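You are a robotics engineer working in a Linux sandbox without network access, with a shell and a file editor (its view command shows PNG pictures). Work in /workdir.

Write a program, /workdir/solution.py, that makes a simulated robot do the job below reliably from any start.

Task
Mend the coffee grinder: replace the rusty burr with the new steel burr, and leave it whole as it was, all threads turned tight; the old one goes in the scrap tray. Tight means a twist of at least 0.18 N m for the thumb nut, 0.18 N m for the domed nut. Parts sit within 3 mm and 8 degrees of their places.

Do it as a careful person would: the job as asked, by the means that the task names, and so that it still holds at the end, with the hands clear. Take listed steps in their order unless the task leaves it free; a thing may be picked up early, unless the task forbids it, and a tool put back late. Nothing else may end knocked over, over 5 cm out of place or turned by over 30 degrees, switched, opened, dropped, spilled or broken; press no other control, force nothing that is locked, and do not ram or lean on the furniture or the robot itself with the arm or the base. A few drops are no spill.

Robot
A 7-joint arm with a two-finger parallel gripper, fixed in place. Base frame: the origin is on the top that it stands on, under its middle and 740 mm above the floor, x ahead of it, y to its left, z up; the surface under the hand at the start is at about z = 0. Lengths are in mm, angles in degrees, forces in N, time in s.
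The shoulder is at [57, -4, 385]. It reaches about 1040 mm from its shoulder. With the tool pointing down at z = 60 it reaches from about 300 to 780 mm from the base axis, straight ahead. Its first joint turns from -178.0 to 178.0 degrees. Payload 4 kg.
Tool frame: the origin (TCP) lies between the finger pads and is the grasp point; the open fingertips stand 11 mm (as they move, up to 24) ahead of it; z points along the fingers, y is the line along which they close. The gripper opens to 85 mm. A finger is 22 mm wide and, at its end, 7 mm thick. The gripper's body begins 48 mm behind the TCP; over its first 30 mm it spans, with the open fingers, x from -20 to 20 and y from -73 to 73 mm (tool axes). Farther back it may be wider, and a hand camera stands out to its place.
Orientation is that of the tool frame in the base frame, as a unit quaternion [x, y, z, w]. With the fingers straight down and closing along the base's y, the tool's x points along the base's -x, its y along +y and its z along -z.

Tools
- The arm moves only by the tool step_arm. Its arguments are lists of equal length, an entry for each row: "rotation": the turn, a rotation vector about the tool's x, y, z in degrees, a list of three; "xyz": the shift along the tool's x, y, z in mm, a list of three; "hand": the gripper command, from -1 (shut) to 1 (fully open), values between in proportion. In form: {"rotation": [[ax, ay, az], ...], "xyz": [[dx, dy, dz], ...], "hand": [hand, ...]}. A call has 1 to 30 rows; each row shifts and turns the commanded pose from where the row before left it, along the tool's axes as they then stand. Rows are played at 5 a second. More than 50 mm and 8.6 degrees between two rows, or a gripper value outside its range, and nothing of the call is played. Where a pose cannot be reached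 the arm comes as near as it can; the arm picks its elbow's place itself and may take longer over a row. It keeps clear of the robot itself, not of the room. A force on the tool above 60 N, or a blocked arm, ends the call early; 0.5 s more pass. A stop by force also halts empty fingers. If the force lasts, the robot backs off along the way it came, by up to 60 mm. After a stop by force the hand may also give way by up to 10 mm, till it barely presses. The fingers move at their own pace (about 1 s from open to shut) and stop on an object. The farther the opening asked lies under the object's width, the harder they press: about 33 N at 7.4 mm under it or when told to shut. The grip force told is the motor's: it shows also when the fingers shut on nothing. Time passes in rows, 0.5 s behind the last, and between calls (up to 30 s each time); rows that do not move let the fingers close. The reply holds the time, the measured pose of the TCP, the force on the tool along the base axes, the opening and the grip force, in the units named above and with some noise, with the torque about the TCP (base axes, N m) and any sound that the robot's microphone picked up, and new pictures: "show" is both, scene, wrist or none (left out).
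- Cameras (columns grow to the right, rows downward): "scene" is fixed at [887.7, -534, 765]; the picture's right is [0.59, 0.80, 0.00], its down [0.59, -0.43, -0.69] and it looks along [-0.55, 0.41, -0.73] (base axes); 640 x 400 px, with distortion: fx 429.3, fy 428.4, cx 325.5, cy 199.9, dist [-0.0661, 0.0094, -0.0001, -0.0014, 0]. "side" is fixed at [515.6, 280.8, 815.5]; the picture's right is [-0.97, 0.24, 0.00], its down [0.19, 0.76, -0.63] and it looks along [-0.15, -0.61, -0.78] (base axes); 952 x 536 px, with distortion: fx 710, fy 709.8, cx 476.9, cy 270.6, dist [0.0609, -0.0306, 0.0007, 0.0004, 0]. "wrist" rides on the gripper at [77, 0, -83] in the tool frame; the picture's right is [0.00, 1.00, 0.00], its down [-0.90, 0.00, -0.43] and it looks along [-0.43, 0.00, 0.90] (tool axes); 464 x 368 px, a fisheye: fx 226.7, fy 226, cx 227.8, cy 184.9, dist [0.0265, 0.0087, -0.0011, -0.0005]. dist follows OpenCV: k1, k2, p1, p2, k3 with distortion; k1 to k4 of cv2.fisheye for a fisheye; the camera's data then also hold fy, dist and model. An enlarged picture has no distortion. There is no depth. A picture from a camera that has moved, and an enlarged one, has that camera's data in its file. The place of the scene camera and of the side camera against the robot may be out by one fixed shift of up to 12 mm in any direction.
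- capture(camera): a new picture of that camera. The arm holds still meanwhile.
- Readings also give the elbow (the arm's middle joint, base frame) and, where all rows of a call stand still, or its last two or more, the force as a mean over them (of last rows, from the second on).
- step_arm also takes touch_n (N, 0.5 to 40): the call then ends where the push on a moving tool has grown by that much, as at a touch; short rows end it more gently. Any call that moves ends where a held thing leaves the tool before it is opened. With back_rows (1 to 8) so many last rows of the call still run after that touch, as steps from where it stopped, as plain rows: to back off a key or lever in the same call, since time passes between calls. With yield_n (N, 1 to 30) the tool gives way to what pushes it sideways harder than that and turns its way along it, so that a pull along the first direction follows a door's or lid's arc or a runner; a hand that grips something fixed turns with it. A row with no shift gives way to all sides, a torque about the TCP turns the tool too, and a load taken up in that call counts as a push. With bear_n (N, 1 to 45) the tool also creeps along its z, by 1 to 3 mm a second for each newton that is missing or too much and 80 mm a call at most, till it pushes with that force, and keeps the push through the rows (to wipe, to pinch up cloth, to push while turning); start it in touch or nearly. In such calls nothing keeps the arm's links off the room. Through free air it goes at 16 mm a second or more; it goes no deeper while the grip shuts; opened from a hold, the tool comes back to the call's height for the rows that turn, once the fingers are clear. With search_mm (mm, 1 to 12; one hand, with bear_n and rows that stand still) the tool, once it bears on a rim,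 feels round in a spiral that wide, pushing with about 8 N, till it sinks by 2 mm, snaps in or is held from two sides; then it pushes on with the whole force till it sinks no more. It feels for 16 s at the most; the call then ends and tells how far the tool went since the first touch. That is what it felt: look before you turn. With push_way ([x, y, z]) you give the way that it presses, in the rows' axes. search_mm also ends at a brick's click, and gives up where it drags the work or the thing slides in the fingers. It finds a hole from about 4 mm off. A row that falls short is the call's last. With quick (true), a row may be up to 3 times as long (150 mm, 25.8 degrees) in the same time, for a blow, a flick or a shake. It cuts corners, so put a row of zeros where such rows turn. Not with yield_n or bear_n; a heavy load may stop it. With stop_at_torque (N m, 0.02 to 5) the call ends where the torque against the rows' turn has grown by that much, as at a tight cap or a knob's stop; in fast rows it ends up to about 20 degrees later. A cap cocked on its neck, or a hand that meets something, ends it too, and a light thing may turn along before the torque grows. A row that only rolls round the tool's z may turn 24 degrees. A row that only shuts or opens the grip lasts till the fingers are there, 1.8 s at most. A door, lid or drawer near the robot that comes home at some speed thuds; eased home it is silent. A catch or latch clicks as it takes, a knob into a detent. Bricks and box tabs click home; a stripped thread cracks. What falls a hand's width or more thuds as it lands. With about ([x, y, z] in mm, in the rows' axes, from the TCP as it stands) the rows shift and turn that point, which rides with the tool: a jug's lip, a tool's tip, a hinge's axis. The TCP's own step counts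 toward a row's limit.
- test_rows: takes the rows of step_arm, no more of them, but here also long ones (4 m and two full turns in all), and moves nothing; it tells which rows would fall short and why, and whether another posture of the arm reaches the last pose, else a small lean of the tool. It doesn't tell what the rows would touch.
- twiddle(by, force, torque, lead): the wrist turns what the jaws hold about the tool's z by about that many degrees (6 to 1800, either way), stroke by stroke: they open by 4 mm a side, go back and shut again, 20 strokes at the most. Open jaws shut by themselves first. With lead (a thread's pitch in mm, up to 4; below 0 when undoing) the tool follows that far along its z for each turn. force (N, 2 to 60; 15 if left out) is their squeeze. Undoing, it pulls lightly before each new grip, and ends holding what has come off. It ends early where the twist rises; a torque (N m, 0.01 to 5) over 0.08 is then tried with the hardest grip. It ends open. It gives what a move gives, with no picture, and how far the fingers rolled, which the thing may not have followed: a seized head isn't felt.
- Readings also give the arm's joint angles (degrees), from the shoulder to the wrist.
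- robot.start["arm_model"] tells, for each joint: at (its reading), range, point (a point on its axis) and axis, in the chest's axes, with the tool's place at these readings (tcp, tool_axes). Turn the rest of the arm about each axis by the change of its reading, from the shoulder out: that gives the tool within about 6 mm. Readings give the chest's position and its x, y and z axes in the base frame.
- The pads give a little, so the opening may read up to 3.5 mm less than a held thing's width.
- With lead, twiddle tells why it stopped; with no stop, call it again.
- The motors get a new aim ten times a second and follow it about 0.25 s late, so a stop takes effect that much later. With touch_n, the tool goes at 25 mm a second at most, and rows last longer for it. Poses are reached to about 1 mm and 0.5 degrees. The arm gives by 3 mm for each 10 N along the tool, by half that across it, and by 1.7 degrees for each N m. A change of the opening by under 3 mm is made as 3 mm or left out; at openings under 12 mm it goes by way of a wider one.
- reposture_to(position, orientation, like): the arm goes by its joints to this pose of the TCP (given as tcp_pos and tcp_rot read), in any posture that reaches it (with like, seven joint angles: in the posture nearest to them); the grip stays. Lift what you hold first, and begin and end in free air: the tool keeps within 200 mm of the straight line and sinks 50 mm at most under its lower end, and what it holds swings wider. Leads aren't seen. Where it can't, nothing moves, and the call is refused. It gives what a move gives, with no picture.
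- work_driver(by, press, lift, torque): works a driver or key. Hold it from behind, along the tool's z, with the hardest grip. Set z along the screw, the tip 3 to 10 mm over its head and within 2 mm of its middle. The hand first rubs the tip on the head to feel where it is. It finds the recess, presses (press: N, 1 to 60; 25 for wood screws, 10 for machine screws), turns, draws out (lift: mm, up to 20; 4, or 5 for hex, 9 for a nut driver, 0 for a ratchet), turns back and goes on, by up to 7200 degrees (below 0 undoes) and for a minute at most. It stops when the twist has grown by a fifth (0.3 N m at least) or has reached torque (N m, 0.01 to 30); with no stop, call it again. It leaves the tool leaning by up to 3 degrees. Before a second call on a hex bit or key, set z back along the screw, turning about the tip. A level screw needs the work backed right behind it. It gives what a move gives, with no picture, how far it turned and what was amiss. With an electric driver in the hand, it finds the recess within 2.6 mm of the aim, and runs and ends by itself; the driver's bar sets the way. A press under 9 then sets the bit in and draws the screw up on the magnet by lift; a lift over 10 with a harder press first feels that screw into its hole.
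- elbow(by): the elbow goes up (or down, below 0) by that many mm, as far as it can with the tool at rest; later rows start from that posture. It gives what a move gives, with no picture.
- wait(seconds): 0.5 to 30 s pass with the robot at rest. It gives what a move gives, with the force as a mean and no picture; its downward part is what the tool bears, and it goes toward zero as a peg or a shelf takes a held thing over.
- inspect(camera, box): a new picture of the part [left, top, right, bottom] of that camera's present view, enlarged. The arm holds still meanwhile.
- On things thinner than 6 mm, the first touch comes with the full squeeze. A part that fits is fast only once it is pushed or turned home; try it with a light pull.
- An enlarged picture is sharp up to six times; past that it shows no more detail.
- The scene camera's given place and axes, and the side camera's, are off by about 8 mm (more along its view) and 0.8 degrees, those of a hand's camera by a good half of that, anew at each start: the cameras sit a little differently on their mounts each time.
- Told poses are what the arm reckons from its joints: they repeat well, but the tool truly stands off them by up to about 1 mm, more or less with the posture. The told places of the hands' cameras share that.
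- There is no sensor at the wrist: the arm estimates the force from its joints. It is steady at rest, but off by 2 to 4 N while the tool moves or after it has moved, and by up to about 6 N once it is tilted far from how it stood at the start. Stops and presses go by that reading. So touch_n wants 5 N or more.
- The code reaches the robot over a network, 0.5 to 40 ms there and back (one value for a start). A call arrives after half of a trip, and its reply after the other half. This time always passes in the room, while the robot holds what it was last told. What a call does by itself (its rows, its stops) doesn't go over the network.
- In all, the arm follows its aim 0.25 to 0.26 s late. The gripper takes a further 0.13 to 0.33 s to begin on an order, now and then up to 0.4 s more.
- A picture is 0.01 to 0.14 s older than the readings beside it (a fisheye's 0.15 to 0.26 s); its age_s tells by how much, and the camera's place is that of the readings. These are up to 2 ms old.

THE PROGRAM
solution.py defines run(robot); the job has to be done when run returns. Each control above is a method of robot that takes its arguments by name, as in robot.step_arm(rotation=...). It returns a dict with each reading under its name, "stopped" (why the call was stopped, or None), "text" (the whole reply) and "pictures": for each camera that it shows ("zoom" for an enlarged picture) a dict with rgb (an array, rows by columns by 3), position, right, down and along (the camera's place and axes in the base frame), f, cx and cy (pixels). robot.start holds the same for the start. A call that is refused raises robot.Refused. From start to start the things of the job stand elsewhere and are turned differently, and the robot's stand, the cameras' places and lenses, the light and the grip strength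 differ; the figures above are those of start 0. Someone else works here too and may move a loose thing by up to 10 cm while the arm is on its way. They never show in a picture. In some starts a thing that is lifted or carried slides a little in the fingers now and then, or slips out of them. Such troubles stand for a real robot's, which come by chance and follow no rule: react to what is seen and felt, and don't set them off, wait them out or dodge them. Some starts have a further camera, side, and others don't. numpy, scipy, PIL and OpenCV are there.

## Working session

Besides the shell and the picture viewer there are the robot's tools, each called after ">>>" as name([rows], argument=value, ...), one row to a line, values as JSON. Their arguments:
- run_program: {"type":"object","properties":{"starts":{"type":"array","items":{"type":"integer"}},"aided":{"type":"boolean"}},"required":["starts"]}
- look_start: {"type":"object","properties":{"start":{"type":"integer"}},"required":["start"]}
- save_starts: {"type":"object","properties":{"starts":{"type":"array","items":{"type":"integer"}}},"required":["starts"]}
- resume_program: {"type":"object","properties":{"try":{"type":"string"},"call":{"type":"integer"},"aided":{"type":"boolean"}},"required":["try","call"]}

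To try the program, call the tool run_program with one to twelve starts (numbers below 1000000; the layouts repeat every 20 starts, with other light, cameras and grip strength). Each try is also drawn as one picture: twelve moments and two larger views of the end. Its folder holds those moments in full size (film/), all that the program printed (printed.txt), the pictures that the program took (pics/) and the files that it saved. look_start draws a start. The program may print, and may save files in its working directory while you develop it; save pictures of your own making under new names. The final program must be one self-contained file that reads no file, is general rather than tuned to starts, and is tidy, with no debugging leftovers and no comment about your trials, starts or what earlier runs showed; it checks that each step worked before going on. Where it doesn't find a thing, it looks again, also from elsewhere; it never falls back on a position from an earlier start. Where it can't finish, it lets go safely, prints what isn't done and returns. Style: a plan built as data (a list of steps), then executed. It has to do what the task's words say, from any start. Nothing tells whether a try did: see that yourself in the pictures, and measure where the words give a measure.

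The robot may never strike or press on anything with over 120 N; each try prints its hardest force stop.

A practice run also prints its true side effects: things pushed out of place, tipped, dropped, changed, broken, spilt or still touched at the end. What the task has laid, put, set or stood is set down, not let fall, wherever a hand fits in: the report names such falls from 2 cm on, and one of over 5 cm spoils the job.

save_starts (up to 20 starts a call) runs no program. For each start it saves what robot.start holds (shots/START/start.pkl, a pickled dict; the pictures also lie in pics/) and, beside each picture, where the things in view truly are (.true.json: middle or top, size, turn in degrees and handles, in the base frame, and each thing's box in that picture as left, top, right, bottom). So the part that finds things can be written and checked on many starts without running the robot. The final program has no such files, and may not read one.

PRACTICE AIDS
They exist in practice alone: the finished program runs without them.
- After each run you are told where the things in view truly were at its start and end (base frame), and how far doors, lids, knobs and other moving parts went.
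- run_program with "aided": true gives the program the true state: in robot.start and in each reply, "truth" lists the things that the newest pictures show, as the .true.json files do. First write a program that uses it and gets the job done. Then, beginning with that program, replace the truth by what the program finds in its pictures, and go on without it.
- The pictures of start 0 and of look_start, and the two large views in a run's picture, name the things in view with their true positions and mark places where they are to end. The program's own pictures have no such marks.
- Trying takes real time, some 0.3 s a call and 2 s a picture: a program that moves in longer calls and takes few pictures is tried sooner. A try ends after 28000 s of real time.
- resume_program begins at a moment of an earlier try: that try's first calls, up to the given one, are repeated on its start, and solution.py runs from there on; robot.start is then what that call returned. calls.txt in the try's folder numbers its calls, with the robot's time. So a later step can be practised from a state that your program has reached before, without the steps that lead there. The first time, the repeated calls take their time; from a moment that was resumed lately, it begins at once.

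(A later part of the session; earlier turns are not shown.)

```bash
cd /workdir && cat src/h_job.py
```

```text
# ---------------------------------------------------------------- the steps

STROKE = 300.0
PITCH = 1.0
AIMED_TWIST, LEAST_TWIST = 0.35, 0.25


class Job(Handler):
    def survey(self):
        """Finds the grinder, how the camera sits, and the loose things."""
        self.arm.grip(85)
        self.sight.calibrate()
        fixed = [View(picture) for picture in self.arm.robot.start["pictures"].values()]
        for spot in self.places_to_look(blue_spots(fixed)):
            self.look_down_on(spot)
            if any(self.sight.scan_grinder(near) for near in blue_spots([self.sight.shoot()])[:1]):
                break
        else:
            raise Trouble("the grinder is nowhere to be seen")
        for turn in (0, 60, -60):
            self.travel(pointing(self.grinder.pose[:3, 3], self.arm.azimuth(self.grinder.pose) + turn), 220)
            if self.sight.see_grinder() and self.sight.calibrate(with_grinder=True):
                break
        else:
            raise Trouble("the hand's camera could not be calibrated")
        self.note_crank()
        self.find(self.tray)
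        self.find(self.things["new burr"])
        self.keep_places()

    def places_to_look(self, likely):
        return likely + [self.arm.shoulder * [1, 1, 0] + 480 * heading(way) for way in (0, -45, 45, -90, 90, -135, 135)]

    def keep_places(self):
        """Maps the board from round the grinder, and keeps places on it for the long parts."""
        for turn in (-100, 0, 100):
            head = self.arm.azimuth(self.grinder.pose) + turn
            self.travel(pointing(self.grinder.pose[:3, 3] + 30 * heading(head) * bool(turn), head), 280)
            self.sight.map_felt()
        for part in self.sight.parts[::-1]:
            if not part.is_round:
                part.place = self.free_place(part)

    def note_crank(self):
        """Notes which way the crank points, so that it goes back as it was."""
        crank = self.things["crank"]
        view = self.sight.shoot(apply(self.grinder.pose, box_points(upright_box(85, 150, 180))))
        seats = [turned(crank.seat, quarter * UP) for quarter in (0, 90, 180, 270)]
        shares = [refine([view], crank_arm_shape, self.grinder.pose @ seat, (1, 1, 1, 0, 0, 4), 6)[1] for seat in seats]
        crank.seat = seats[int(np.argmax(shares))]

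    def locate_grinder(self):
        """Measures the grinder from where the hand is; if it has been moved away, finds it and tells so."""
        if self.sight.see_grinder():
            return True
        self.find(self.grinder)
        return False

    def reach_mounted(self, part, twist=None):
        """Brings the open fingers round a part on the grinder; a nut is met at this twist."""
        for _ in range(4):
            self.sight.follow()
            spin = self.choose_grip(part)[0] if twist is None else self.spin_for(part, twist)
            self.travel(self.grip_pose(part, spin))
            self.arm.grip(READY)
            if not self.locate_grinder():
                continue
            self.arm.go(backed(self.grip_pose(part, spin), 32))
            if self.sight.see_grinder(reach=4):
                self.reach_down(self.grip_pose(part, spin))
                return spin
        raise Trouble(f"the {part.name} could not be reached")

    def spin_for(self, part, twist):
        return self.arm.azimuth(part.pose) + twist - bearing(part.pose[:3, 0])

    def round_nut(self, nut, twist):
        """Opens, rolls back and centres the fingers on a nut; gives how far it stands over its seat."""
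        self.arm.grip(READY)
        if abs(twist - self.arm.twist) > 3:
            self.arm.roll(twist - self.arm.twist)
        if not self.sight.see_grinder(reach=5):
            raise Trouble("the grinder has moved")
        offset = self.sight.see_mounted(nut)
        if offset is None:
            raise Trouble(f"the {nut.name} is not on its thread")
        nut.raised = offset[2, 3]
        self.sight.follow()
        self.arm.settle(self.grip_pose(nut, self.spin_for(nut, twist)), 0.5)

    def unscrew(self, nut):
        """Turns a nut until it is past its thread, and ends gripping it."""
        self.reach_mounted(nut, -STROKE / 2)
        for stroke in range(16):
            self.round_nut(nut, -STROKE / 2)
            self.arm.grip(0)
            if stroke * STROKE / 360 > nut.turns + 0.2 and nut.raised > nut.turns * PITCH - 2:
                return
            self.arm.roll(STROKE, PITCH * STROKE / 360)
        raise Trouble(f"the {nut.name} does not come loose")

    def lift_off(self, part):
        """Takes a part off the grinder."""
        if part.turns:
            self.unscrew(part)
            spin = head_of(self.arm.pose) - bearing(part.pose[:3, 0])
        else:
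            spin = self.reach_mounted(part)
            if self.sight.see_grinder(reach=3):
                self.arm.settle(self.grip_pose(part, spin))
        self.close_on(part, spin)
        free = part.entry - part.seat[2, 3] + 8
        if self.arm.move(shifted(self.arm.aim, free * UP), step=4, touch_n=12):
            raise Trouble(f"the {part.name} sticks")

    def take_off(self, part):
        if part.mounted:
            self.lift_off(part)
        if self.held is part:
            self.park(part)

    def scrap(self, part):
        """Moves a part from the grinder into the scrap tray."""
        if part.mounted:
            self.lift_off(part)
        elif self.held is not part:
            self.pick(part)
        for _ in range(4):
            planned = self.tray.pose
            pose = self.place_in_tray(part)
            self.travel(pose @ inv(part.hold))
            if not self.sight.see(self.tray):
                self.find(self.tray)
            elif apart(self.tray.pose, planned) < 6:
                self.set_down(part, pose)
                break
        if not self.in_tray(part):
            raise Trouble(f"the {part.name} is not in the tray")

    def place_in_tray(self, part):
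        options = []
        for x, y, yaw in np.ndindex(3, 3, 18):
            pose = self.tray.pose @ frame((16 * (x - 1), 9 * (y - 1), 4), 20 * yaw * UP)
            tool = pose @ inv(part.hold)
            lean = angle_between(tool[:3, 2], self.arm.within_reach(tool)[:3, 2])
            cost = (apart(pose, self.tray.pose) / 4 + 2 * lean + abs(self.arm.twist_at(tool)) / 15
                    + 2 * max(20 - self.room(tool, part, self.tray), 0))
            options.append((cost, pose))
        return min(options, key=lambda option: option[0])[1]

    def in_tray(self, part):
        return part.hold is None and np.all(np.abs(apply(inv(self.tray.pose), part.pose[:3, 3])) < (42, 32, 25))

    def tool_over_seat(self, part, above, head):
        """The tool pose that holds the part this far over its seat; a round part is turned to this bearing."""
        pose = self.grinder.pose @ part.seat @ frame(above * UP)
        tool = pose @ inv(part.hold)
        return turned(tool, (head - head_of(tool)) * UP * part.is_round, pose[:3, 3])

    def choose_head(self, part):
        azimuth = self.arm.azimuth(self.grinder.pose @ part.seat)
        for twist in sorted(range(-160, 161, 20), key=abs):
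            if all(self.arm.reaches(self.tool_over_seat(part, above, azimuth + twist)) for above in (0, 100)):
                return azimuth + twist
        return azimuth

    def slide_on(self, part):
        """Lowers the held part over its spindle or stud, and lets go once it is down."""
        entry = part.entry - part.seat[2, 3]
        home = part.turns * PITCH
        for _ in range(8):
            head = self.choose_head(part)
            if apart(self.arm.pose, self.tool_over_seat(part, 0, head)) > 8:
                self.travel(self.tool_over_seat(part, entry + 14, head))
                if not self.locate_grinder():
                    continue
            for above in (14, 7, 3):
                self.arm.go(self.tool_over_seat(part, entry + above, head), step=12)
                if above > 3:
                    self.sight.see_held(part)
                    self.sight.see_grinder(reach=4)
            self.arm.settle(self.tool_over_seat(part, entry + 3, head), 0.3)
            self.arm.move(shifted(self.arm.aim, (home - entry - 7) * UP), step=1.5 if part.turns else 2.5, touch_n=6)
            self.sight.see_held(part)
            self.sight.follow()
            part.raised = (inv(self.grinder.pose @ part.seat) @ part.pose)[2, 3]
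            if part.raised < home + 2.2:
                self.let_go(part)
                part.mounted = True
                return
            self.arm.go(shifted(self.arm.aim, (entry + 14 - part.raised) * UP), step=6)
        raise Trouble(f"the {part.name} does not go on")

    def put_on(self, part):
        if not part.mounted:
            if self.held is not part:
                self.pick(part)
            self.slide_on(part)
        if part.turns:
            self.screw_tight(part)



    def screw_tight(self, nut):
        """Runs a nut down its thread and tightens it, pressing on it so that the grinder stays put."""
        if apart(self.arm.pose, nut.pose) > 4 or self.arm.pose[2, 3] > nut.pose[2, 3] + nut.grip_z + 6:
            self.reach_mounted(nut, STROKE / 2)
        for _ in range(20):
            self.round_nut(nut, STROKE / 2)
            self.arm.grip(0)
            step, press = (5.0, 15.0) if nut.raised < 1.8 else (23.9, 6.0)
            if self.arm.roll(-STROKE, step=step, bear_n=press, stop_at_torque=AIMED_TWIST):
                if self.twist_released() > LEAST_TWIST and nut.raised < 1.8:
                    nut.raised = 0.0
                    return
        raise Trouble(f"the {nut.name} does not come tight")

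    def twist_released(self):
        """Opens the fingers; gives the twist that they were holding."""
        self.arm.rest()
        loaded = self.arm.reading["torque"][2]
        self.arm.grip(READY)
        self.arm.rest()
        return loaded - self.arm.reading["torque"][2]

    def recover(self):
        """After a trouble: frees the fingers unless they carry something, and gets clear."""
        if self.held is None:
            self.arm.grip(READY)
        self.rise()

    def hands_clear(self):
        self.rise()
        self.arm.go(self.arm.within_reach(shifted(self.arm.aim, 60 * UP)))


# ---------------------------------------------------------------- the plan

PLAN = [
    (Job.survey,),
    (Job.take_off, "domed nut"),
    (Job.take_off, "crank"),
    (Job.take_off, "first thumb nut"),
    (Job.take_off, "second thumb nut"),
    (Job.take_off, "bridge"),
    (Job.scrap, "rusty burr"),
    (Job.put_on, "new burr"),
    (Job.put_on, "bridge"),
    (Job.put_on, "first thumb nut"),
    (Job.put_on, "second thumb nut"),
    (Job.put_on, "crank"),
    (Job.put_on, "domed nut"),
    (Job.hands_clear,),
]


def run(robot):
    job = Job(robot)
    for action, *names in PLAN:
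        for attempt in range(4):
            try:
                if attempt:
                    job.recover()
                action(job, *(job.things[name] for name in names))
                break
            except Trouble as trouble:
                print(f"{action.__name__} {' '.join(names)}: {trouble}")
        else:
            return
```

```bash
cd /workdir && cat dev/wrap.py && cat dev/full.py && cat res.py && cat dev/e7.py && cat ed.py lg.sh fv.py devv.py data.py && ls dev runs
```

```text
# ---- development logging (not in the final program)
import pickle, sys, time as _time, traceback
_LOG = open('log.txt', 'w'); _N = [0, 0]; _JOB = [None]
def log(*a):
    _LOG.write(' '.join(str(x) for x in a).replace(', ', ',') + '\n'); _LOG.flush()
def _r(v, n=2): return np.round(np.asarray(v, float), n).tolist()
def _where():
    f = sys._getframe(2); names = []
    while f:
        n = f.f_code.co_name
        if n not in ('call', 'rows', 'move', 'run', '<module>', '_fit', 'refine', '<listcomp>', '<genexpr>', 'inner', 'execute') and f.f_globals is globals(): names.append(n)
        f = f.f_back
    return '<'.join(names[:3])
_KNOWN = ("joints allow a turn about the tool's z of", 'mean force', 'time_s', 'tcp_pos', 'tcp_rot', 'contact_force', 'torque', 'opening', 'gripper_force', 'joint angles', 'elbow', 'chest position', 'chest axes')
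class Spy:
    def __init__(s, robot, start=None):
        s._robot = robot; s.start = start or robot.start; s.Refused = robot.Refused; s.truth = s.start.get('truth')
    def __getattr__(s, name):
        def inner(**kw):
            r = getattr(s._robot, name)(**kw); _N[0] += 1
            if r.get('truth'): s.truth = r['truth']
            if name not in ('inspect', 'capture') and 'tcp_pos' in r:
                T = frame(r['tcp_pos'], Rot.from_quat(r['tcp_rot']).as_rotvec(degrees=True))
                extra = [l[:200] for l in r['text'].split('\n') if l.split(':')[0] not in _KNOWN]
                opts = {k: v for k, v in kw.items() if k not in ('rotation', 'xyz', 'hand')}
                q = r['joint angles']
                log(_N[0], f"t={r['time_s']}", _where(), name if name != 'step_arm' else f"n={len(kw['xyz'])}", opts or '', f"p={r['tcp_pos']} h={head_of(T):.1f} l={_r(lean_of(T)[:2],1)} F={r['contact_force']} T={r['torque'][2]} o={r['opening']} q={q[2]},{q[6]}", extra or '')
            return r
        return inner
_fit0 = fit
def _fit(scene, spread, reach, rounds=7):
    x, share = _fit0(scene, spread, reach, rounds)
    items = scene(x); v = items[-1][0]; _N[1] += 1
    name = items[-1][1].__name__.replace('_shape', '')
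    P = items[-1][2]; extra = ''
    j = _JOB[0]
    if j is not None and 'see_held' in _where(): extra = f"hold={_r((inv(j.arm.pose) @ P)[:3, 3])}"
    log(f"   fit#{_N[1]}", _where(), name, f"v={len(items)} q={share:.2f} x={_r([a for a, b in zip(x, spread) if b > 0.002])} at={_r(P[:3, 3])} yaw={bearing(P[:3,0]):.1f} tilt={tilt_of(P):.1f}", extra)
    im = cv2.resize(v.rgb[..., ::-1].astype(np.uint8), None, fx=1.5, fy=1.5, interpolation=cv2.INTER_CUBIC)
    for vv, shape, pose in items:
        if vv is v:
            o = Outline(shape, v, pose)
            if len(o.points):
                st, pl = o.edges(3)
                for p, g in zip(o.pixels, np.max(st * (np.abs(pl) < 1.3), axis=1) > 0.12):
                    q = ((p + 0.5) * 1.5 - 0.5) * 16
                    cv2.circle(im, (int(q[0]), int(q[1])), 22, (0, 255, 0) if g else (0, 0, 255), -1, cv2.LINE_AA, 4)
    cv2.putText(im, f"{_N[1]} {name} {share:.2f}", (5, 28), 0, 0.9, (255, 0, 255), 2)
    _FITS[_N[1]] = cv2.imencode('.jpg', im, [cv2.IMWRITE_JPEG_QUALITY, 80])[1]
    return x, share
_FITS = {}
fit = _fit
def dump(): pickle.dump(_FITS, open('fits.pkl', 'wb'))
def state(job):
    return dict(ground=None if job.sight.ground is None else job.sight.ground[0, 0].tolist(), bare=None if job.sight.bare is None else np.packbits(job.sight.bare).tobytes(), mount=job.sight.mount.tolist(), on_tool=job.sight.on_tool.tolist(), hand=job.arm.hand, things={n: {k: (v.tolist() if isinstance(v, np.ndarray) else v) for k, v in vars(t).items() if k not in ('shape', 'boxes', 'name')} for n, t in job.things.items()})

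def resume(robot):
    lens = dict(_LENS, rgb=np.zeros((368, 464, 3)))
    spy = Spy(robot, dict(robot.start, arm_model={'point': [[60., 0, 0]]}, pictures={'wrist': lens})); _N[0] = _CALL
    job = Job(spy); _JOB[0] = job
    job.sight.mount = np.array(_STATE['mount']); job.sight.on_tool = np.array(_STATE['on_tool']); job.arm.hand = _STATE['hand']
    if _STATE.get('ground'):
        job.sight.ground = level_grid(np.array(_STATE['ground']) + [400, 400, 0], 400, 4)
        job.sight.bare = np.unpackbits(np.frombuffer(_STATE['bare'], np.uint8))[:201 * 201].reshape(201, 201).astype(bool)
    for n, t in _STATE['things'].items():
        for k, v in t.items(): setattr(job.things[n], k, np.array(v) if isinstance(v, list) else v)
    return job
def true(job, *names):
    job.arm.robot.capture(camera='wrist')
    return [(t['name'][:9], t.get('centre'), t.get('yaw')) for t in job.arm.robot.truth if any(n in t['name'] for n in names)]
_run = run
_Job0 = Job.__init__
def _init(self, robot):
    _Job0(self, robot); _JOB[0] = self
Job.__init__ = _init
_STATES = {}
def _logged(f):
    def g(job, *a):
        log('==', f.__name__, *[p.name for p in a], 'call', _N[0]); _STATES[_N[0]] = state(job)
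        try: return f(job, *a)
        except Exception as e:
            log('!!', repr(e), ' < '.join(f'{x.name}' for x in traceback.extract_tb(e.__traceback__)[::-1])); raise
    g.__name__ = f.__name__
    return g
PLAN[:] = [(_logged(s[0]), *s[1:]) for s in PLAN]
def run(robot):
    try: _run(Spy(robot))
    except Exception:
        log(traceback.format_exc()); print(traceback.format_exc()[-600:])
    job = _JOB[0]; _STATES[_N[0]] = state(job)
    print(_N, job.arm.reading['time_s']); pickle.dump(_STATES, open('states.pkl', 'wb')); dump()
# res.py run start statecall call devfiles...
import sys,pickle,json,subprocess
run,s,k,c=sys.argv[1:5]
S=pickle.load(open(f'runs/{run}_start{s}/states.pkl','rb'))
L=json.load(open(f'runs/{run}_start{s}/pics/000_wrist.json'))
open('dev/_state.py','w').write(f'_STATE={S[int(k)]!r}\n_LENS={L!r}\n_CALL={c}\n')
subprocess.run(['python3','build.py','_state',*sys.argv[5:]],check=True)
def run(robot):
    job=resume(robot); arm=job.arm; nut=job.things['first thumb nut']
    try:
        job.things['grinder'].pose=frame((478.4,-196.5,-0.1),1.6*UP)
        nut.mounted=True; nut.raised=1.2; arm.hand=-1
        def T(): return true(job,'thumb','grinder m','blue')
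        log(T())
        arm.roll(-200,-0.55); arm.rest(); log(T())
        job.round_nut(nut,150); arm.grip(0); log(T())
        for i in range(26):
            arm.roll(-10); arm.rest(); log(T())
        arm.grip(READY); arm.rest(); log(T())
    except Exception:
        log(traceback.format_exc()); print(traceback.format_exc()[-600:])
    dump()
def sub(f,a,b,n=1):
    f=f if '/' in f else [x for x in __import__('glob').glob('src/*.py') if x[4]==f][0]
    s=open(f).read(); assert s.count(a)>=1,(f,a); open(f,'w').write(s.replace(a,b) if n==0 else s.replace(a,b,n))
def between(f,a,b,new):
    f=f if '/' in f else [x for x in __import__('glob').glob('src/*.py') if x[4]==f][0]
    s=open(f).read(); i=s.index(a); j=s.index(b,i) if b else len(s); open(f,'w').write(s[:i]+new+s[j:])
#!/bin/bash
# lg.sh run start 'from' 'to' [width]
sed -n "/$3/,/$4/p" runs/$1_start$2/log.txt | grep -v "rest<shoot" | sed -E 's/"?stopped in row ([0-9]+): the force on the tool changed.*/TOUCH \1/; s/<g / /; s/ v=1//; s/ tilt=0.0//; s/ q=[-0-9.]+,[-0-9.]+ ?/ /' | cut -c1-${5:-215}
import sys,pickle,cv2,numpy as np,glob
from mont import mont
# fv.py cols size run_start:ids ...
cols,size=int(sys.argv[1]),int(sys.argv[2]); ims=[]
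for a in sys.argv[3:]:
    d,ids=a.split(':'); r,s=d.split('_')
    F=pickle.load(open(f'runs/{r}_start{s}/fits.pkl','rb'))
    for i in ids.split(','):
        ims.append(cv2.imdecode(F[int(i)],1))
mont(ims,'v/a.png',cols,size)
import glob
exec(''.join(open(f).read() for f in sorted(glob.glob('/workdir/src/*.py'))),globals())
from data import *
def draw(view,items,k=2,im=None,mask=False):
    if im is None:
        im=cv2.resize(view.rgb[...,::-1].astype(np.uint8),None,fx=k,fy=k,interpolation=cv2.INTER_CUBIC)
        if mask:
            for pose,(lo,hi) in view.blocks:
                c=np.array([[x,y,z] for x in (lo[0],hi[0]) for y in (lo[1],hi[1]) for z in (lo[2],hi[2])])
                for i in range(8):
                    for b in (1,2,4):
                        if not i&b:
                            P=apply(pose,np.linspace(c[i],c[i|b],12)); P=P[(P-view.eye)@view.pose[:3,2]>3]
                            if len(P)>1: cv2.polylines(im,[np.clip((view.project(P)+.5)*k,-9999,9999).astype(np.int32)],False,(255,0,255),1)
    for shape,pose in items:
        o=Outline(shape,view,pose)
        if not len(o.points): continue
        st,pl=o.edges(3)
        ok=np.max(st*(np.abs(pl)<1.3),axis=1)>0.12
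        for p,g in zip(o.pixels,ok):
            q=(p+0.5)*k-0.5
            cv2.circle(im,(int(q[0]*16),int(q[1]*16)),20,(0,255,0) if g else (0,0,255),-1,cv2.LINE_AA,4)
    return im
def ortho(view,pose,z,half,res=0.25):
    g=np.arange(-half,half,res); X,Y=np.meshgrid(g,-g)
    P=apply(pose,np.stack([X,Y,0*X+z],-1))
    return view.sample(view.project(P))[...,::-1].astype(np.uint8).copy()
import pickle,glob,numpy as np,cv2
from mont import mont
def logs(run):
    out={}
    for d in sorted(glob.glob(f'runs/{run}_start*'),key=lambda d:int(d.split('start')[1])):
        try: out[int(d.split('start')[1])]=pickle.load(open(d+'/log.pkl','rb'))
        except Exception as e: print(d,e)
    return out
def bgr(p): return np.ascontiguousarray(np.asarray(p['rgb'])[...,::-1]).astype(np.uint8)
import json
def pic(tag):
    run,n=tag.split('/')
    f=glob.glob(f'runs/{run}_start*/pics/{n}_*.png')[0]
    j=json.load(open(f[:-4]+'.json')); j['rgb']=cv2.imread(f)[...,::-1]
    return j
def rpics(run,s,kind='*'):
    out=[]
    for f in sorted(glob.glob(f'runs/{run}_start{s}/pics/*_{kind}.png'),key=lambda f:int(f.split('/')[-1].split('_')[0])):
        if 'scene' in f or 'side' in f: continue
        j=json.load(open(f[:-4]+'.json')); j['file']=f; j['n']=int(f.split('/')[-1].split('_')[0]); out.append(j)
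    return out
def load(j):
    j=dict(j); j['rgb']=cv2.imread(j['file'])[...,::-1]; return j
def states(run,s): return pickle.load(open(f'runs/{run}_start{s}/states.pkl','rb'))
dev:
_state.py
e1.py
e2.py
e3.py
e4.py
e5.py
e5a.py
e6.py
e7.py
full.py
lib.py
wrap.py

runs:
002_start0
003_start0
004_start0
005_start0
006_start0
007_start1
007_start10
007_start11
007_start14
007_start16
007_start17
007_start19
007_start2
007_start3
007_start4
007_start5
007_start8
008_start0
008_start1
008_start11
008_start16
009_start0
009_start5
010_start0
010_start1
010_start11
010_start16
010_start3
010_start5
011_start0
011_start1
011_start11
011_start16
011_start3
011_start5
012_start0
012_start1
012_start11
012_start16
012_start3
012_start5
013_start0
014_start0
```

View /workdir/start0/pics/000_scene.png

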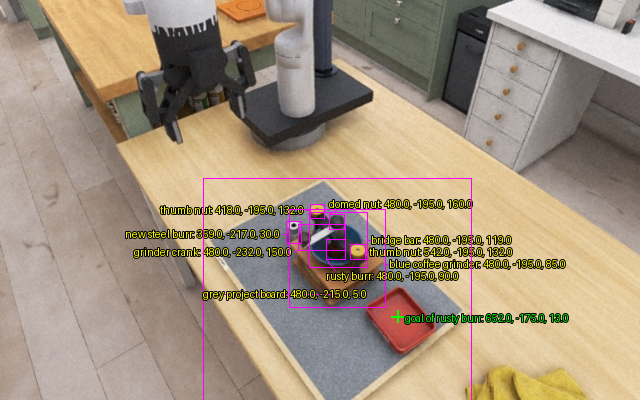

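```bash
cd /workdir && cut -c1-230 runs/014_start0/log.txt | grep -v "rest<shoot" | sed -E "s/\('thumb nut',/(tn,/g" | head -120
```

```text
[(tn,[489.0,-78.0,17.0],80.0),(tn,[541.0,-196.0,133.0],-27.0),('blue coff',[479.0,-197.0,85.0],1.0)]
615 t=878.4 roll n=9  p=[540.8,-195.8,151.8] h=-72.2 l=[-0.1,-0.3] F=[1.0,-0.5,0.3] T=-0.06 o=25.6 q=50.3,-12.9 
616 t=879.4 rest wait {'seconds': 0.5} p=[540.8,-195.7,151.8] h=-72.0 l=[-0.2,-0.4] F=[1.8,-1.3,0.3] T=-0.04 o=25.6 q=50.2,-12.9 
[(tn,[489.0,-78.0,17.0],80.0),(tn,[541.0,-196.0,133.0],134.0),('blue coff',[479.0,-197.0,85.0],1.0)]
618 t=880.8 grip<round_nut n=2  p=[539.8,-194.7,151.6] h=-72.0 l=[0.2,0.0] F=[0.1,0.9,1.1] T=0.01 o=38.4 q=50.2,-13.1 
619 t=883.9 roll<round_nut n=9  p=[540.5,-195.5,151.3] h=128.0 l=[-0.2,-0.1] F=[0.7,-0.4,-0.5] T=0.12 o=38.4 q=-57.4,108.8 
   fit#1 see_grinder<round_nut grinder v=1 q=0.91 x=[0.16,0.1,-0.18,-0.01] at=[478.56,-196.39,-0.28] yaw=1.6 tilt=0.0 
   fit#2 see_mounted<round_nut thumb_nut v=1 q=0.70 x=[0.04,-0.03,-0.6] at=[540.58,-194.7,125.32] yaw=1.6 tilt=0.0 
623 t=885.8 go<settle<round_nut n=1  p=[540.0,-194.6,151.4] h=127.8 l=[-0.1,0.1] F=[0.6,-0.1,-0.5] T=0.14 o=38.4 q=-57.2,108.6 
624 t=886.6 go<settle<round_nut n=1  p=[540.6,-193.9,151.3] h=127.8 l=[-0.1,0.1] F=[1.0,-0.3,0.0] T=0.08 o=38.4 q=-57.2,108.5 
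625 t=887.3 go<settle<round_nut n=1  p=[539.8,-194.7,151.2] h=127.8 l=[-0.1,0.1] F=[1.0,0.4,0.6] T=0.08 o=38.4 q=-57.2,108.6 
626 t=888.0 go<settle<round_nut n=1  p=[540.8,-194.4,151.2] h=128.3 l=[-0.1,0.0] F=[0.6,0.0,1.6] T=0.03 o=38.4 q=-57.3,109.1 
627 t=889.5 grip n=2  p=[540.7,-194.6,152.4] h=128.3 l=[-0.1,0.0] F=[0.0,0.3,2.3] T=0.04 o=24.8 q=-57.3,109.2 
[(tn,[489.0,-78.0,17.0],80.0),(tn,[541.0,-196.0,133.0],130.0),('blue coff',[479.0,-197.0,85.0],1.0)]
629 t=890.2 roll n=1  p=[540.6,-194.7,152.4] h=118.2 l=[-0.0,-0.0] F=[1.2,1.5,4.6] T=-0.03 o=24.8 q=-55.2,100.3 
630 t=891.2 rest wait {'seconds': 0.5} p=[540.6,-194.7,152.4] h=118.2 l=[-0.0,-0.0] F=[0.7,1.4,4.9] T=-0.02 o=24.8 q=-55.2,100.3 
[(tn,[489.0,-78.0,17.0],80.0),(tn,[541.0,-196.0,133.0],120.0),('blue coff',[479.0,-197.0,85.0],1.0)]
632 t=892.0 roll n=1  p=[540.6,-194.7,152.4] h=108.3 l=[-0.0,-0.0] F=[1.0,1.4,2.4] T=-0.01 o=24.8 q=-53.1,91.7 
633 t=893.0 rest wait {'seconds': 0.5} p=[540.6,-194.7,152.4] h=108.3 l=[-0.0,-0.0] F=[0.9,1.5,2.5] T=-0.01 o=24.8 q=-53.1,91.7 
[(tn,[489.0,-78.0,17.0],80.0),(tn,[541.0,-196.0,133.0],110.0),('blue coff',[479.0,-197.0,85.0],1.0)]
635 t=893.7 roll n=1  p=[540.6,-194.7,152.3] h=98.2 l=[-0.0,-0.0] F=[-1.3,1.2,3.4] T=0.0 o=24.8 q=-50.8,83.0 
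636 t=894.7 rest wait {'seconds': 0.5} p=[540.6,-194.7,152.3] h=98.2 l=[-0.0,-0.0] F=[-1.4,1.2,3.7] T=-0.02 o=24.8 q=-50.8,82.9 
[(tn,[489.0,-78.0,17.0],80.0),(tn,[541.0,-196.0,133.0],100.0),('blue coff',[479.0,-197.0,85.0],1.0)]
638 t=895.5 roll n=1  p=[540.6,-194.7,152.3] h=88.2 l=[-0.0,-0.0] F=[2.0,2.4,1.8] T=0.05 o=24.8 q=-49.7,73.6 
639 t=896.5 rest wait {'seconds': 0.5} p=[540.6,-194.7,152.3] h=88.2 l=[-0.0,-0.0] F=[1.5,2.5,1.4] T=0.01 o=24.8 q=-49.7,73.6 
[(tn,[489.0,-78.0,17.0],80.0),(tn,[541.0,-196.0,133.0],90.0),('blue coff',[479.0,-197.0,85.0],1.0)]
641 t=897.2 roll n=1  p=[540.6,-194.7,152.3] h=78.3 l=[-0.0,-0.2] F=[1.3,2.5,-0.6] T=-0.07 o=24.8 q=-47.3,65.1 
642 t=898.2 rest wait {'seconds': 0.5} p=[540.6,-194.7,152.3] h=78.3 l=[-0.0,-0.2] F=[0.8,2.7,-0.3] T=-0.06 o=24.8 q=-47.4,65.2 
[(tn,[489.0,-78.0,17.0],80.0),(tn,[541.0,-196.0,133.0],80.0),('blue coff',[479.0,-197.0,85.0],1.0)]
644 t=898.9 roll n=1  p=[540.6,-194.7,152.2] h=68.0 l=[0.1,-0.1] F=[1.0,0.5,0.7] T=0.04 o=24.8 q=-44.9,56.4 
645 t=899.9 rest wait {'seconds': 0.5} p=[540.5,-194.7,152.2] h=68.1 l=[0.1,-0.1] F=[1.3,0.6,0.2] T=0.0 o=24.8 q=-44.9,56.5 
[(tn,[489.0,-78.0,17.0],80.0),(tn,[541.0,-196.0,133.0],70.0),('blue coff',[479.0,-197.0,85.0],1.0)]
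647 t=900.7 roll n=1  p=[540.5,-194.7,152.2] h=58.2 l=[0.1,-0.1] F=[0.6,0.9,-0.3] T=0.04 o=24.8 q=-42.4,48.1 
648 t=901.7 rest wait {'seconds': 0.5} p=[540.5,-194.7,152.2] h=58.3 l=[0.0,-0.3] F=[0.3,1.2,-0.3] T=0.02 o=24.8 q=-42.5,48.2 
[(tn,[489.0,-78.0,17.0],80.0),(tn,[541.0,-196.0,133.0],60.0),('blue coff',[479.0,-197.0,85.0],1.0)]
650 t=902.4 roll n=1  p=[540.5,-194.8,152.2] h=48.2 l=[0.0,-0.1] F=[1.3,-1.3,0.5] T=-0.06 o=24.8 q=-39.9,39.9 
651 t=903.4 rest wait {'seconds': 0.5} p=[540.5,-194.8,152.2] h=48.1 l=[0.0,-0.1] F=[1.2,-1.3,0.5] T=-0.09 o=24.8 q=-39.9,39.8 
[(tn,[489.0,-78.0,17.0],80.0),(tn,[541.0,-196.0,133.0],50.0),('blue coff',[479.0,-197.0,85.0],1.0)]
653 t=904.1 roll n=1  p=[540.5,-194.7,152.1] h=38.1 l=[0.0,-0.1] F=[0.4,0.6,1.8] T=0.05 o=24.8 q=-38.5,30.7 
654 t=905.1 rest wait {'seconds': 0.5} p=[540.5,-194.7,152.1] h=38.0 l=[-0.1,-0.1] F=[0.4,0.8,1.2] T=0.02 o=24.8 q=-38.4,30.7 
[(tn,[489.0,-78.0,17.0],80.0),(tn,[541.0,-196.0,133.0],40.0),('blue coff',[479.0,-197.0,85.0],1.0)]
656 t=905.9 roll n=1  p=[540.5,-194.7,152.1] h=28.1 l=[-0.1,-0.1] F=[-0.4,0.0,1.5] T=-0.06 o=24.8 q=-35.8,22.5 
657 t=906.9 rest wait {'seconds': 0.5} p=[540.5,-194.7,152.1] h=28.2 l=[-0.1,-0.1] F=[-0.3,0.2,1.4] T=-0.05 o=24.8 q=-35.8,22.5 
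[(tn,[489.0,-78.0,17.0],80.0),(tn,[541.0,-196.0,133.0],30.0),('blue coff',[479.0,-197.0,85.0],1.0)]
659 t=907.6 roll n=1  p=[540.5,-194.8,152.1] h=18.2 l=[0.1,0.0] F=[1.6,0.4,0.7] T=0.07 o=24.8 q=-33.2,14.6 
660 t=908.6 rest wait {'seconds': 0.5} p=[540.5,-194.7,152.1] h=18.2 l=[-0.0,-0.0] F=[1.5,0.2,0.2] T=0.02 o=24.8 q=-33.2,14.5 
[(tn,[489.0,-78.0,17.0],80.0),(tn,[541.0,-196.0,133.0],20.0),('blue coff',[479.0,-197.0,85.0],1.0)]
662 t=909.4 roll n=1  p=[540.5,-194.7,152.1] h=8.3 l=[0.0,0.0] F=[1.0,1.1,0.0] T=-0.03 o=24.8 q=-30.6,6.6 
663 t=910.4 rest wait {'seconds': 0.5} p=[540.5,-194.8,152.1] h=8.4 l=[-0.0,-0.0] F=[1.0,1.1,0.0] T=-0.04 o=24.8 q=-30.6,6.7 
[(tn,[489.0,-78.0,17.0],80.0),(tn,[541.0,-196.0,133.0],10.0),('blue coff',[479.0,-197.0,85.0],1.0)]
665 t=911.1 roll n=1  p=[540.5,-194.8,152.0] h=-1.9 l=[0.0,0.1] F=[2.3,0.0,-0.7] T=0.03 o=24.8 q=-27.8,-1.5 
666 t=912.1 rest wait {'seconds': 0.5} p=[540.5,-194.8,152.0] h=-1.8 l=[0.0,0.1] F=[2.1,0.0,-0.7] T=0.02 o=24.8 q=-27.8,-1.5 
[(tn,[489.0,-78.0,17.0],80.0),(tn,[541.0,-196.0,133.0],0.0),('blue coff',[479.0,-197.0,85.0],1.0)]
668 t=912.8 roll n=1  p=[540.5,-194.8,152.0] h=-11.9 l=[0.0,0.1] F=[1.5,1.5,0.2] T=0.03 o=24.8 q=-25.0,-9.6 
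669 t=913.8 rest wait {'seconds': 0.5} p=[540.5,-194.8,152.0] h=-11.9 l=[0.0,0.1] F=[1.4,1.5,0.2] T=0.02 o=24.8 q=-25.0,-9.5 
[(tn,[489.0,-78.0,17.0],80.0),(tn,[541.0,-196.0,133.0],-11.0),('blue coff',[479.0,-197.0,85.0],1.0)]
671 t=914.5 roll n=1  p=[540.5,-194.8,152.0] h=-21.8 l=[0.0,0.1] F=[2.4,-1.4,-0.5] T=0.0 o=24.8 q=-23.7,-18.4 
672 t=915.5 rest wait {'seconds': 0.5} p=[540.5,-194.7,152.0] h=-21.9 l=[0.0,0.1] F=[1.8,-1.6,-0.2] T=-0.11 o=24.8 q=-23.6,-18.4 
[(tn,[489.0,-78.0,17.0],80.0),(tn,[541.0,-196.0,133.0],-21.0),('blue coff',[479.0,-197.0,85.0],1.0)]
674 t=916.3 roll n=1  p=[540.5,-194.7,151.9] h=-31.5 l=[0.0,0.1] F=[1.4,0.0,1.0] T=0.02 o=24.8 q=-20.9,-26.0 
675 t=917.3 rest wait {'seconds': 0.5} p=[540.5,-194.8,151.9] h=-31.6 l=[0.2,0.2] F=[1.3,0.5,0.3] T=0.05 o=24.8 q=-20.9,-26.0 
[(tn,[489.0,-78.0,17.0],80.0),(tn,[541.0,-196.0,132.0],-30.0),('blue coff',[479.0,-197.0,85.0],1.0)]
677 t=918.0 roll n=1  p=[540.5,-194.8,151.9] h=-41.3 l=[0.2,0.2] F=[1.8,1.4,-0.3] T=0.25 o=24.8 q=-18.2,-33.5 
678 t=919.0 rest wait {'seconds': 0.5} p=[540.5,-194.8,152.0] h=-41.5 l=[0.2,0.2] F=[2.0,1.6,-0.3] T=0.15 o=24.8 q=-18.1,-33.7 
[(tn,[489.0,-78.0,17.0],80.0),(tn,[541.0,-196.0,132.0],-40.0),('blue coff',[479.0,-197.0,85.0],1.0)]
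680 t=919.8 roll n=1  p=[540.6,-194.8,152.0] h=-51.1 l=[0.0,0.1] F=[-0.7,0.5,1.9] T=0.49 o=25.2 q=-15.4,-41.1 
681 t=920.8 rest wait {'seconds': 0.5} p=[540.6,-194.8,152.1] h=-51.4 l=[0.2,0.2] F=[-0.7,0.7,1.9] T=0.39 o=25.2 q=-15.4,-41.3 
[(tn,[489.0,-78.0,17.0],80.0),(tn,[541.0,-196.0,132.0],-48.0),('blue coff',[479.0,-197.0,85.0],1.0)]
683 t=921.5 roll n=1  p=[540.6,-195.0,152.5] h=-61.3 l=[0.3,-0.0] F=[-0.3,0.3,-0.5] T=0.35 o=25.6 q=-12.6,-48.9 
684 t=922.5 rest wait {'seconds': 0.5} p=[540.6,-195.0,152.5] h=-61.5 l=[0.2,0.0] F=[-0.1,0.7,0.1] T=0.22 o=25.6 q=-12.6,-49.0 
[(tn,[489.0,-78.0,17.0],80.0),(tn,[541.0,-196.0,132.0],-51.0),('blue coff',[479.0,-197.0,85.0],1.0)]
686 t=923.2 roll n=1  p=[540.9,-195.9,152.6] h=-71.6 l=[0.1,-0.1] F=[-0.2,-1.7,3.4] T=0.2 o=25.9 q=-9.6,-56.9 
687 t=924.2 rest wait {'seconds': 0.5} p=[540.9,-195.9,152.6] h=-71.7 l=[0.0,-0.2] F=[-0.3,-2.0,3.9] T=0.04 o=25.9 q=-9.5,-57.0 
[(tn,[489.0,-78.0,17.0],80.0),(tn,[541.0,-196.0,132.0],-51.0),('blue coff',[479.0,-197.0,85.0],1.0)]
689 t=925.0 roll n=1  p=[540.6,-194.3,152.5] h=-81.5 l=[0.0,-0.2] F=[-1.3,0.8,3.7] T=0.05 o=25.2 q=-6.7,-64.7 
690 t=926.0 rest wait {'seconds': 0.5} p=[540.6,-194.4,152.5] h=-81.6 l=[0.0,-0.0] F=[-0.4,0.6,3.5] T=0.03 o=25.2 q=-6.6,-64.9 
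[(tn,[489.0,-78.0,17.0],80.0),(tn,[541.0,-196.0,132.0],-51.0),('blue coff',[479.0,-197.0,85.0],1.0)]
692 t=926.7 roll n=1  p=[540.7,-193.8,152.4] h=-90.8 l=[-0.2,0.0] F=[0.0,0.5,3.1] T=0.47 o=25.2 q=-5.5,-73.3 
693 t=927.7 rest wait {'seconds': 0.5} p=[540.8,-193.8,152.4] h=-91.1 l=[-0.2,0.0] F=[0.0,1.2,3.4] T=0.33 o=25.2 q=-5.4,-73.5 
[(tn,[489.0,-78.0,17.0],80.0),(tn,[541.0,-196.0,132.0],-51.0),('blue coff',[479.0,-197.0,85.0],1.0)]
695 t=928.4 roll n=1  p=[540.6,-195.6,152.4] h=-101.4 l=[0.0,0.2] F=[-0.8,1.0,3.9] T=0.27 o=25.9 q=-2.5,-81.2 
696 t=929.4 rest wait {'seconds': 0.5} p=[540.6,-195.6,152.4] h=-101.8 l=[0.0,0.2] F=[-1.5,0.6,3.4] T=0.18 o=25.9 q=-2.4,-81.4 
[(tn,[489.0,-78.0,17.0],80.0),(tn,[541.0,-196.0,132.0],-51.0),('blue coff',[479.0,-197.0,85.0],1.0)]
698 t=930.2 roll n=1  p=[541.1,-194.0,152.6] h=-111.5 l=[0.0,0.2] F=[-0.3,2.0,2.9] T=0.1 o=25.6 q=0.4,-89.0 
699 t=931.2 rest wait {'seconds': 0.5} p=[541.1,-194.0,152.5] h=-111.6 l=[0.0,0.2] F=[0.0,2.7,2.5] T=0.02 o=25.6 q=0.5,-89.1 
[(tn,[489.0,-78.0,17.0],80.0),(tn,[541.0,-196.0,132.0],-51.0),('blue coff',[479.0,-197.0,85.0],1.0)]
701 t=931.9 roll n=1  p=[540.2,-195.9,152.6] h=-121.8 l=[0.3,0.0] F=[0.2,0.8,4.4] T=0.12 o=24.8 q=3.3,-96.5 
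702 t=932.9 rest wait {'seconds': 0.5} p=[540.1,-195.8,152.6] h=-121.8 l=[0.1,0.1] F=[0.1,0.8,5.2] T=0.0 o=24.8 q=3.4,-96.6 
[(tn,[489.0,-78.0,17.0],80.0),(tn,[541.0,-196.0,132.0],-51.0),('blue coff',[479.0,-197.0,85.0],1.0)]
704 t=933.6 roll n=1  p=[541.2,-194.2,152.6] h=-131.0 l=[0.0,-0.1] F=[0.0,-0.1,2.9] T=0.47 o=25.6 q=6.1,-103.9 
705 t=934.6 rest wait {'seconds': 0.5} p=[541.3,-194.2,152.6] h=-131.3 l=[0.0,-0.1] F=[0.3,0.0,3.8] T=0.41 o=25.6 q=6.1,-104.1 
[(tn,[489.0,-78.0,17.0],80.0),(tn,[541.0,-196.0,132.0],-52.0),('blue coff',[479.0,-197.0,85.0],1.0)]
707 t=936.0 grip n=2  p=[540.6,-194.6,151.6] h=-131.8 l=[0.0,-0.1] F=[0.4,0.1,0.3] T=-0.01 o=38.4 q=6.3,-104.4 
708 t=937.0 rest wait {'seconds': 0.5} p=[540.7,-194.6,151.7] h=-131.8 l=[0.0,-0.1] F=[0.5,0.1,0.3] T=0.01 o=38.4 q=6.3,-104.4 
[(tn,[489.0,-78.0,17.0],80.0),(tn,[541.0,-196.0,132.0],-52.0),('blue coff',[479.0,-197.0,85.0],1.0)]
```

```bash
cd /workdir && ./lg.sh 012 3 "== put_on bridge" "== put_on first" 200
```

```text
== put_on bridge call 493
494 t=693.4 go<rise<travel n=4  p=[442.2,378.8,204.1] h=44.8 l=[-0.4,-0.2] F=[-1.8,-0.7,0.4] T=-0.02 o=38.1 
495 t=695.5 go<travel<pick n=8  p=[533.1,219.8,204.2] h=-16.6 l=[0.3,0.3] F=[-1.3,0.0,0.3] T=0.09 o=38.1 
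496 t=696.4 grip<pick<put_on n=2  p=[533.2,220.2,204.4] h=-16.4 l=[0.0,0.3] F=[-1.3,0.0,0.3] T=0.08 o=38.1 
   fit#159 see<pick<put_on bridge q=0.68 x=[0.04,-0.33,-0.08,-0.04] at=[532.9,219.83,8.39] yaw=-16.4 
   fit#160 see<pick<put_on bridge q=0.68 x=[-0.0,-0.0,-0.01,-0.01] at=[532.9,219.83,8.38] yaw=-16.4 
499 t=698.6 go<pick<put_on n=3  p=[533.3,220.2,79.1] h=-16.4 l=[-0.2,0.0] F=[-0.3,-1.7,1.3] T=-0.04 o=38.1 
   fit#161 see<pick<put_on bridge q=0.21 x=[-2.76,-0.67,0.18,-0.65] at=[530.07,219.97,8.57] yaw=-17.0 
502 t=701.3 go<rise<travel n=5  p=[532.8,220.2,204.3] h=-16.3 l=[-0.2,0.0] F=[-0.1,-1.2,-0.5] T=-0.12 o=38.1 
503 t=702.0 go<travel<pick n=1  p=[532.8,220.1,203.9] h=-16.4 l=[-0.2,0.0] F=[-0.2,-1.2,-0.6] T=-0.11 o=38.1 
504 t=702.9 grip<pick<put_on n=2  p=[532.8,220.1,203.9] h=-16.4 l=[-0.2,0.0] F=[-0.1,-1.2,-0.4] T=-0.11 o=38.1 
   fit#162 see<pick<put_on bridge q=0.27 x=[-0.37,-0.9,-0.02,-0.59] at=[532.29,219.07,8.37] yaw=-17.0 
507 t=705.7 go<travel<look_down_on n=6  p=[496.5,202.7,289.4] h=25.1 l=[0.3,-0.4] F=[1.0,-2.2,-1.3] T=0.13 o=38.1 
   fit#163 examine<scan<find bridge q=0.00 x=[0.0,-1.2,0.37,4.7] at=[345.39,50.74,9.68] yaw=28.7 
   fit#164 examine<scan<find bridge q=0.00 x=[0.0,0.0,0.0,0.0,0.0,0.0] at=[344.9,51.83,9.31] yaw=24.0 
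   fit#165 examine<scan<find bridge q=0.33 x=[-1.47,-1.91,1.93,-0.01] at=[407.43,165.92,11.23] yaw=-0.0 
   fit#166 examine<scan<find bridge q=0.34 x=[-1.12,-2.17,2.03,-1.65,-1.06,0.2] at=[407.79,165.67,11.33] yaw=0.2 tilt=2.0 
   fit#167 examine<scan<find bridge q=0.25 x=[0.44,0.25,1.01,2.08] at=[392.43,495.63,10.32] yaw=176.1 
   fit#168 examine<scan<find bridge q=0.31 x=[-0.14,-0.2,0.6,-1.54,-1.55,3.2] at=[393.06,496.01,9.9] yaw=177.2 tilt=2.2 
   fit#169 examine<scan<find bridge q=0.17 x=[-1.33,0.43,-1.98,1.56] at=[442.04,499.01,7.33] yaw=163.6 
   fit#170 examine<scan<find bridge q=0.22 x=[-1.09,0.43,-1.59,-1.72,1.78,0.31] at=[441.8,499.09,7.71] yaw=162.3 tilt=2.5 
   fit#171 examine<scan<find bridge q=0.14 x=[0.14,0.37,0.0,-0.58] at=[388.53,371.69,9.31] yaw=131.4 
   fit#172 examine<scan<find bridge q=0.08 x=[0.14,0.36,0.18,0.55,0.06,-0.58] at=[388.54,371.7,9.49] yaw=131.4 tilt=0.6 
515 t=714.8 go<travel<look_down_on n=5  p=[307.8,246.1,289.6] h=44.7 l=[0.0,0.0] F=[1.0,-0.4,2.2] T=-0.08 o=38.1 
   fit#173 examine<scan<find bridge q=0.62 x=[0.76,0.75,-0.39,1.03] at=[519.4,245.9,8.91] yaw=163.0 
   fit#174 examine<scan<find bridge q=0.61 x=[0.09,0.66,-1.87,-0.33,0.59,1.04] at=[520.07,245.77,7.44] yaw=163.0 tilt=0.7 
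   fit#175 examine<scan<find bridge q=0.00 x=[0.0,0.0,0.0,0.0] at=[216.36,50.37,9.31] yaw=42.0 
   fit#176 examine<scan<find bridge q=0.00 x=[0.0,0.0,0.0,0.0,0.0,0.0] at=[216.36,50.37,9.31] yaw=42.0 
   fit#177 examine<scan<find bridge q=0.29 x=[-0.51,-1.98,1.39,-0.05] at=[411.85,168.39,10.7] yaw=-0.0 
   fit#178 examine<scan<find bridge q=0.29 x=[-0.47,-1.96,1.43,0.02,-0.27,0.06] at=[411.89,168.41,10.74] yaw=0.1 tilt=0.3 
   fit#179 examine<scan<find bridge q=0.27 x=[0.71,0.41,-0.02,-0.01] at=[63.95,47.08,9.29] yaw=90.0 
   fit#180 examine<scan<find bridge q=0.27 x=[0.47,0.32,0.06,-0.17,0.49,0.38] at=[64.04,46.84,9.37] yaw=90.4 tilt=0.5 
   fit#181 examine<scan<find bridge q=0.07 x=[-0.0,-0.48,-0.15,0.67] at=[100.68,166.01,9.15] yaw=42.7 
   fit#182 examine<scan<find bridge q=0.07 x=[-0.04,-0.48,-0.08,0.05,-0.07,0.66] at=[100.65,165.98,9.23] yaw=42.7 tilt=0.1 
523 t=724.6 go<travel<pick n=8  p=[519.4,245.7,203.9] h=-16.6 l=[-0.2,0.4] F=[-0.9,-0.6,0.8] T=0.1 o=38.1 
524 t=725.5 grip<pick<put_on n=2  p=[519.0,246.2,204.4] h=-17.0 l=[-0.1,0.2] F=[-1.1,-1.0,0.6] T=0.08 o=38.1 
   fit#183 see<pick<put_on bridge q=0.68 x=[1.33,0.73,-0.28,-0.01] at=[517.91,245.58,8.63] yaw=163.0 
   fit#184 see<pick<put_on bridge q=0.68 x=[0.02,0.0,-0.08,-0.0] at=[517.89,245.59,8.55] yaw=163.0 
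527 t=727.8 go<pick<put_on n=3  p=[518.6,246.0,79.2] h=-17.0 l=[-0.0,-0.2] F=[-0.5,-0.9,1.4] T=0.01 o=38.1 
   fit#185 see<pick<put_on bridge q=0.88 x=[0.12,-0.48,0.08,0.02] at=[517.92,246.09,8.63] yaw=163.0 
   fit#186 see<pick<put_on bridge v=2 q=0.70 x=[-0.11,0.25,0.07,-0.03] at=[517.95,245.82,8.7] yaw=163.0 
530 t=729.6 go<pick<put_on n=1  p=[518.8,246.1,54.5] h=-17.1 l=[-0.0,-0.2] F=[-1.2,-1.1,1.5] T=0.08 o=38.1 
531 t=731.1 reach_down<pick<put_on n=5 {'touch_n': 9} p=[517.7,245.7,34.0] h=-17.0 l=[0.1,0.3] F=[-0.8,-1.0,1.6] T=0.13 o=38.1 
   fit#187 see<pick<put_on bridge q=0.82 x=[-0.08,0.12,-0.06,-0.0] at=[517.97,245.95,8.57] yaw=163.0 
   fit#188 see<pick<put_on bridge v=3 q=0.75 x=[0.01,0.06,0.03,-0.02] at=[517.94,245.9,8.61] yaw=163.0 
534 t=733.0 go<settle<pick n=1  p=[517.3,246.4,34.4] h=-17.0 l=[-0.0,-0.2] F=[-0.6,-0.8,1.0] T=-0.01 o=38.1 
535 t=733.7 go<settle<pick n=1  p=[517.6,246.2,34.8] h=-17.0 l=[-0.0,-0.2] F=[-0.6,-1.2,1.0] T=0.03 o=38.1 
536 t=734.4 go<settle<pick n=1  p=[517.7,246.1,34.7] h=-17.0 l=[0.1,0.2] F=[-1.0,-0.8,0.6] T=0.02 o=38.1 
537 t=736.1 grip<close_on<pick n=2  p=[517.7,246.1,34.6] h=-17.0 l=[0.1,0.2] F=[-1.5,-1.2,3.8] T=0.03 o=22.1 
538 t=737.2 go<pick<put_on n=3  p=[518.4,245.6,54.4] h=-17.0 l=[0.1,0.1] F=[-1.4,-0.4,-1.9] T=0.07 o=22.1 
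539 t=739.3 go<rise<travel n=7  p=[518.3,246.2,208.3] h=-17.0 l=[0.1,0.1] F=[-0.2,-2.1,-3.7] T=0.02 o=22.1 
540 t=741.8 go<travel<slide_on n=10  p=[441.3,379.8,206.4] h=-91.0 l=[0.3,-0.2] F=[0.9,-1.4,-1.9] T=0.0 o=22.1 
   fit#189 see_grinder<locate_grinder<slide_on grinder q=1.00 x=[0.94,0.71,-0.12,0.01] at=[442.08,381.05,0.19] yaw=88.8 
543 t=743.6 go<slide_on<put_on n=1  p=[442.5,380.9,201.2] h=-90.9 l=[0.2,-0.1] F=[-0.4,-1.5,-1.0] T=0.11 o=22.1 
   fit#190 see_held<slide_on<put_on bridge q=0.71 x=[-0.13,0.46,0.2,0.14,0.1] at=[441.97,380.86,175.21] yaw=89.2 tilt=0.1 hold=[0.53,0.46,25.79]
   fit#191 see_grinder<slide_on<put_on grinder q=1.00 x=[-0.15,0.1,-0.43,0.0] at=[441.98,380.9,-0.24] yaw=88.8 
547 t=745.5 go<slide_on<put_on n=1  p=[442.4,381.3,194.1] h=-91.5 l=[0.4,-0.1] F=[0.0,-1.9,-0.6] T=0.06 o=22.1 
   fit#192 see_held<slide_on<put_on bridge q=0.70 x=[-0.08,0.05,-0.34,0.0,0.07] at=[441.82,380.98,168.07] yaw=88.7 tilt=0.1 hold=[0.61,0.5,26.13]
   fit#193 see_grinder<slide_on<put_on grinder q=1.00 x=[0.08,-0.1,0.26,-0.01] at=[442.08,380.98,0.02] yaw=88.8 
551 t=747.4 go<slide_on<put_on n=1  p=[442.3,381.3,190.0] h=-91.5 l=[0.3,-0.0] F=[-0.1,-2.1,0.3] T=0.06 o=22.1 
552 t=748.0 go<settle<slide_on n=1  p=[442.4,381.5,190.4] h=-91.5 l=[0.4,-0.1] F=[-0.1,-2.0,0.4] T=0.05 o=22.1 
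553 t=753.3 slide_on<put_on n=23 {'touch_n': 6} p=[442.4,381.8,138.6] h=-91.5 l=[0.4,-0.1] F=[-0.8,-1.5,0.8] T=0.1 o=22.1 [TOUCH 23
   fit#194 see_held<slide_on<put_on bridge q=0.56 x=[0.29,-0.1,0.85,-0.14,0.02] at=[442.12,381.77,113.51] yaw=88.7 tilt=0.2 hold=[0.31,0.41,25.28]
556 t=755.7 grip<let_go<slide_on n=2  p=[442.5,382.0,138.9] h=-91.5 l=[0.4,-0.1] F=[-0.9,-1.6,3.0] T=0.09 o=37.8 
== put_on first thumb nut call 556
```

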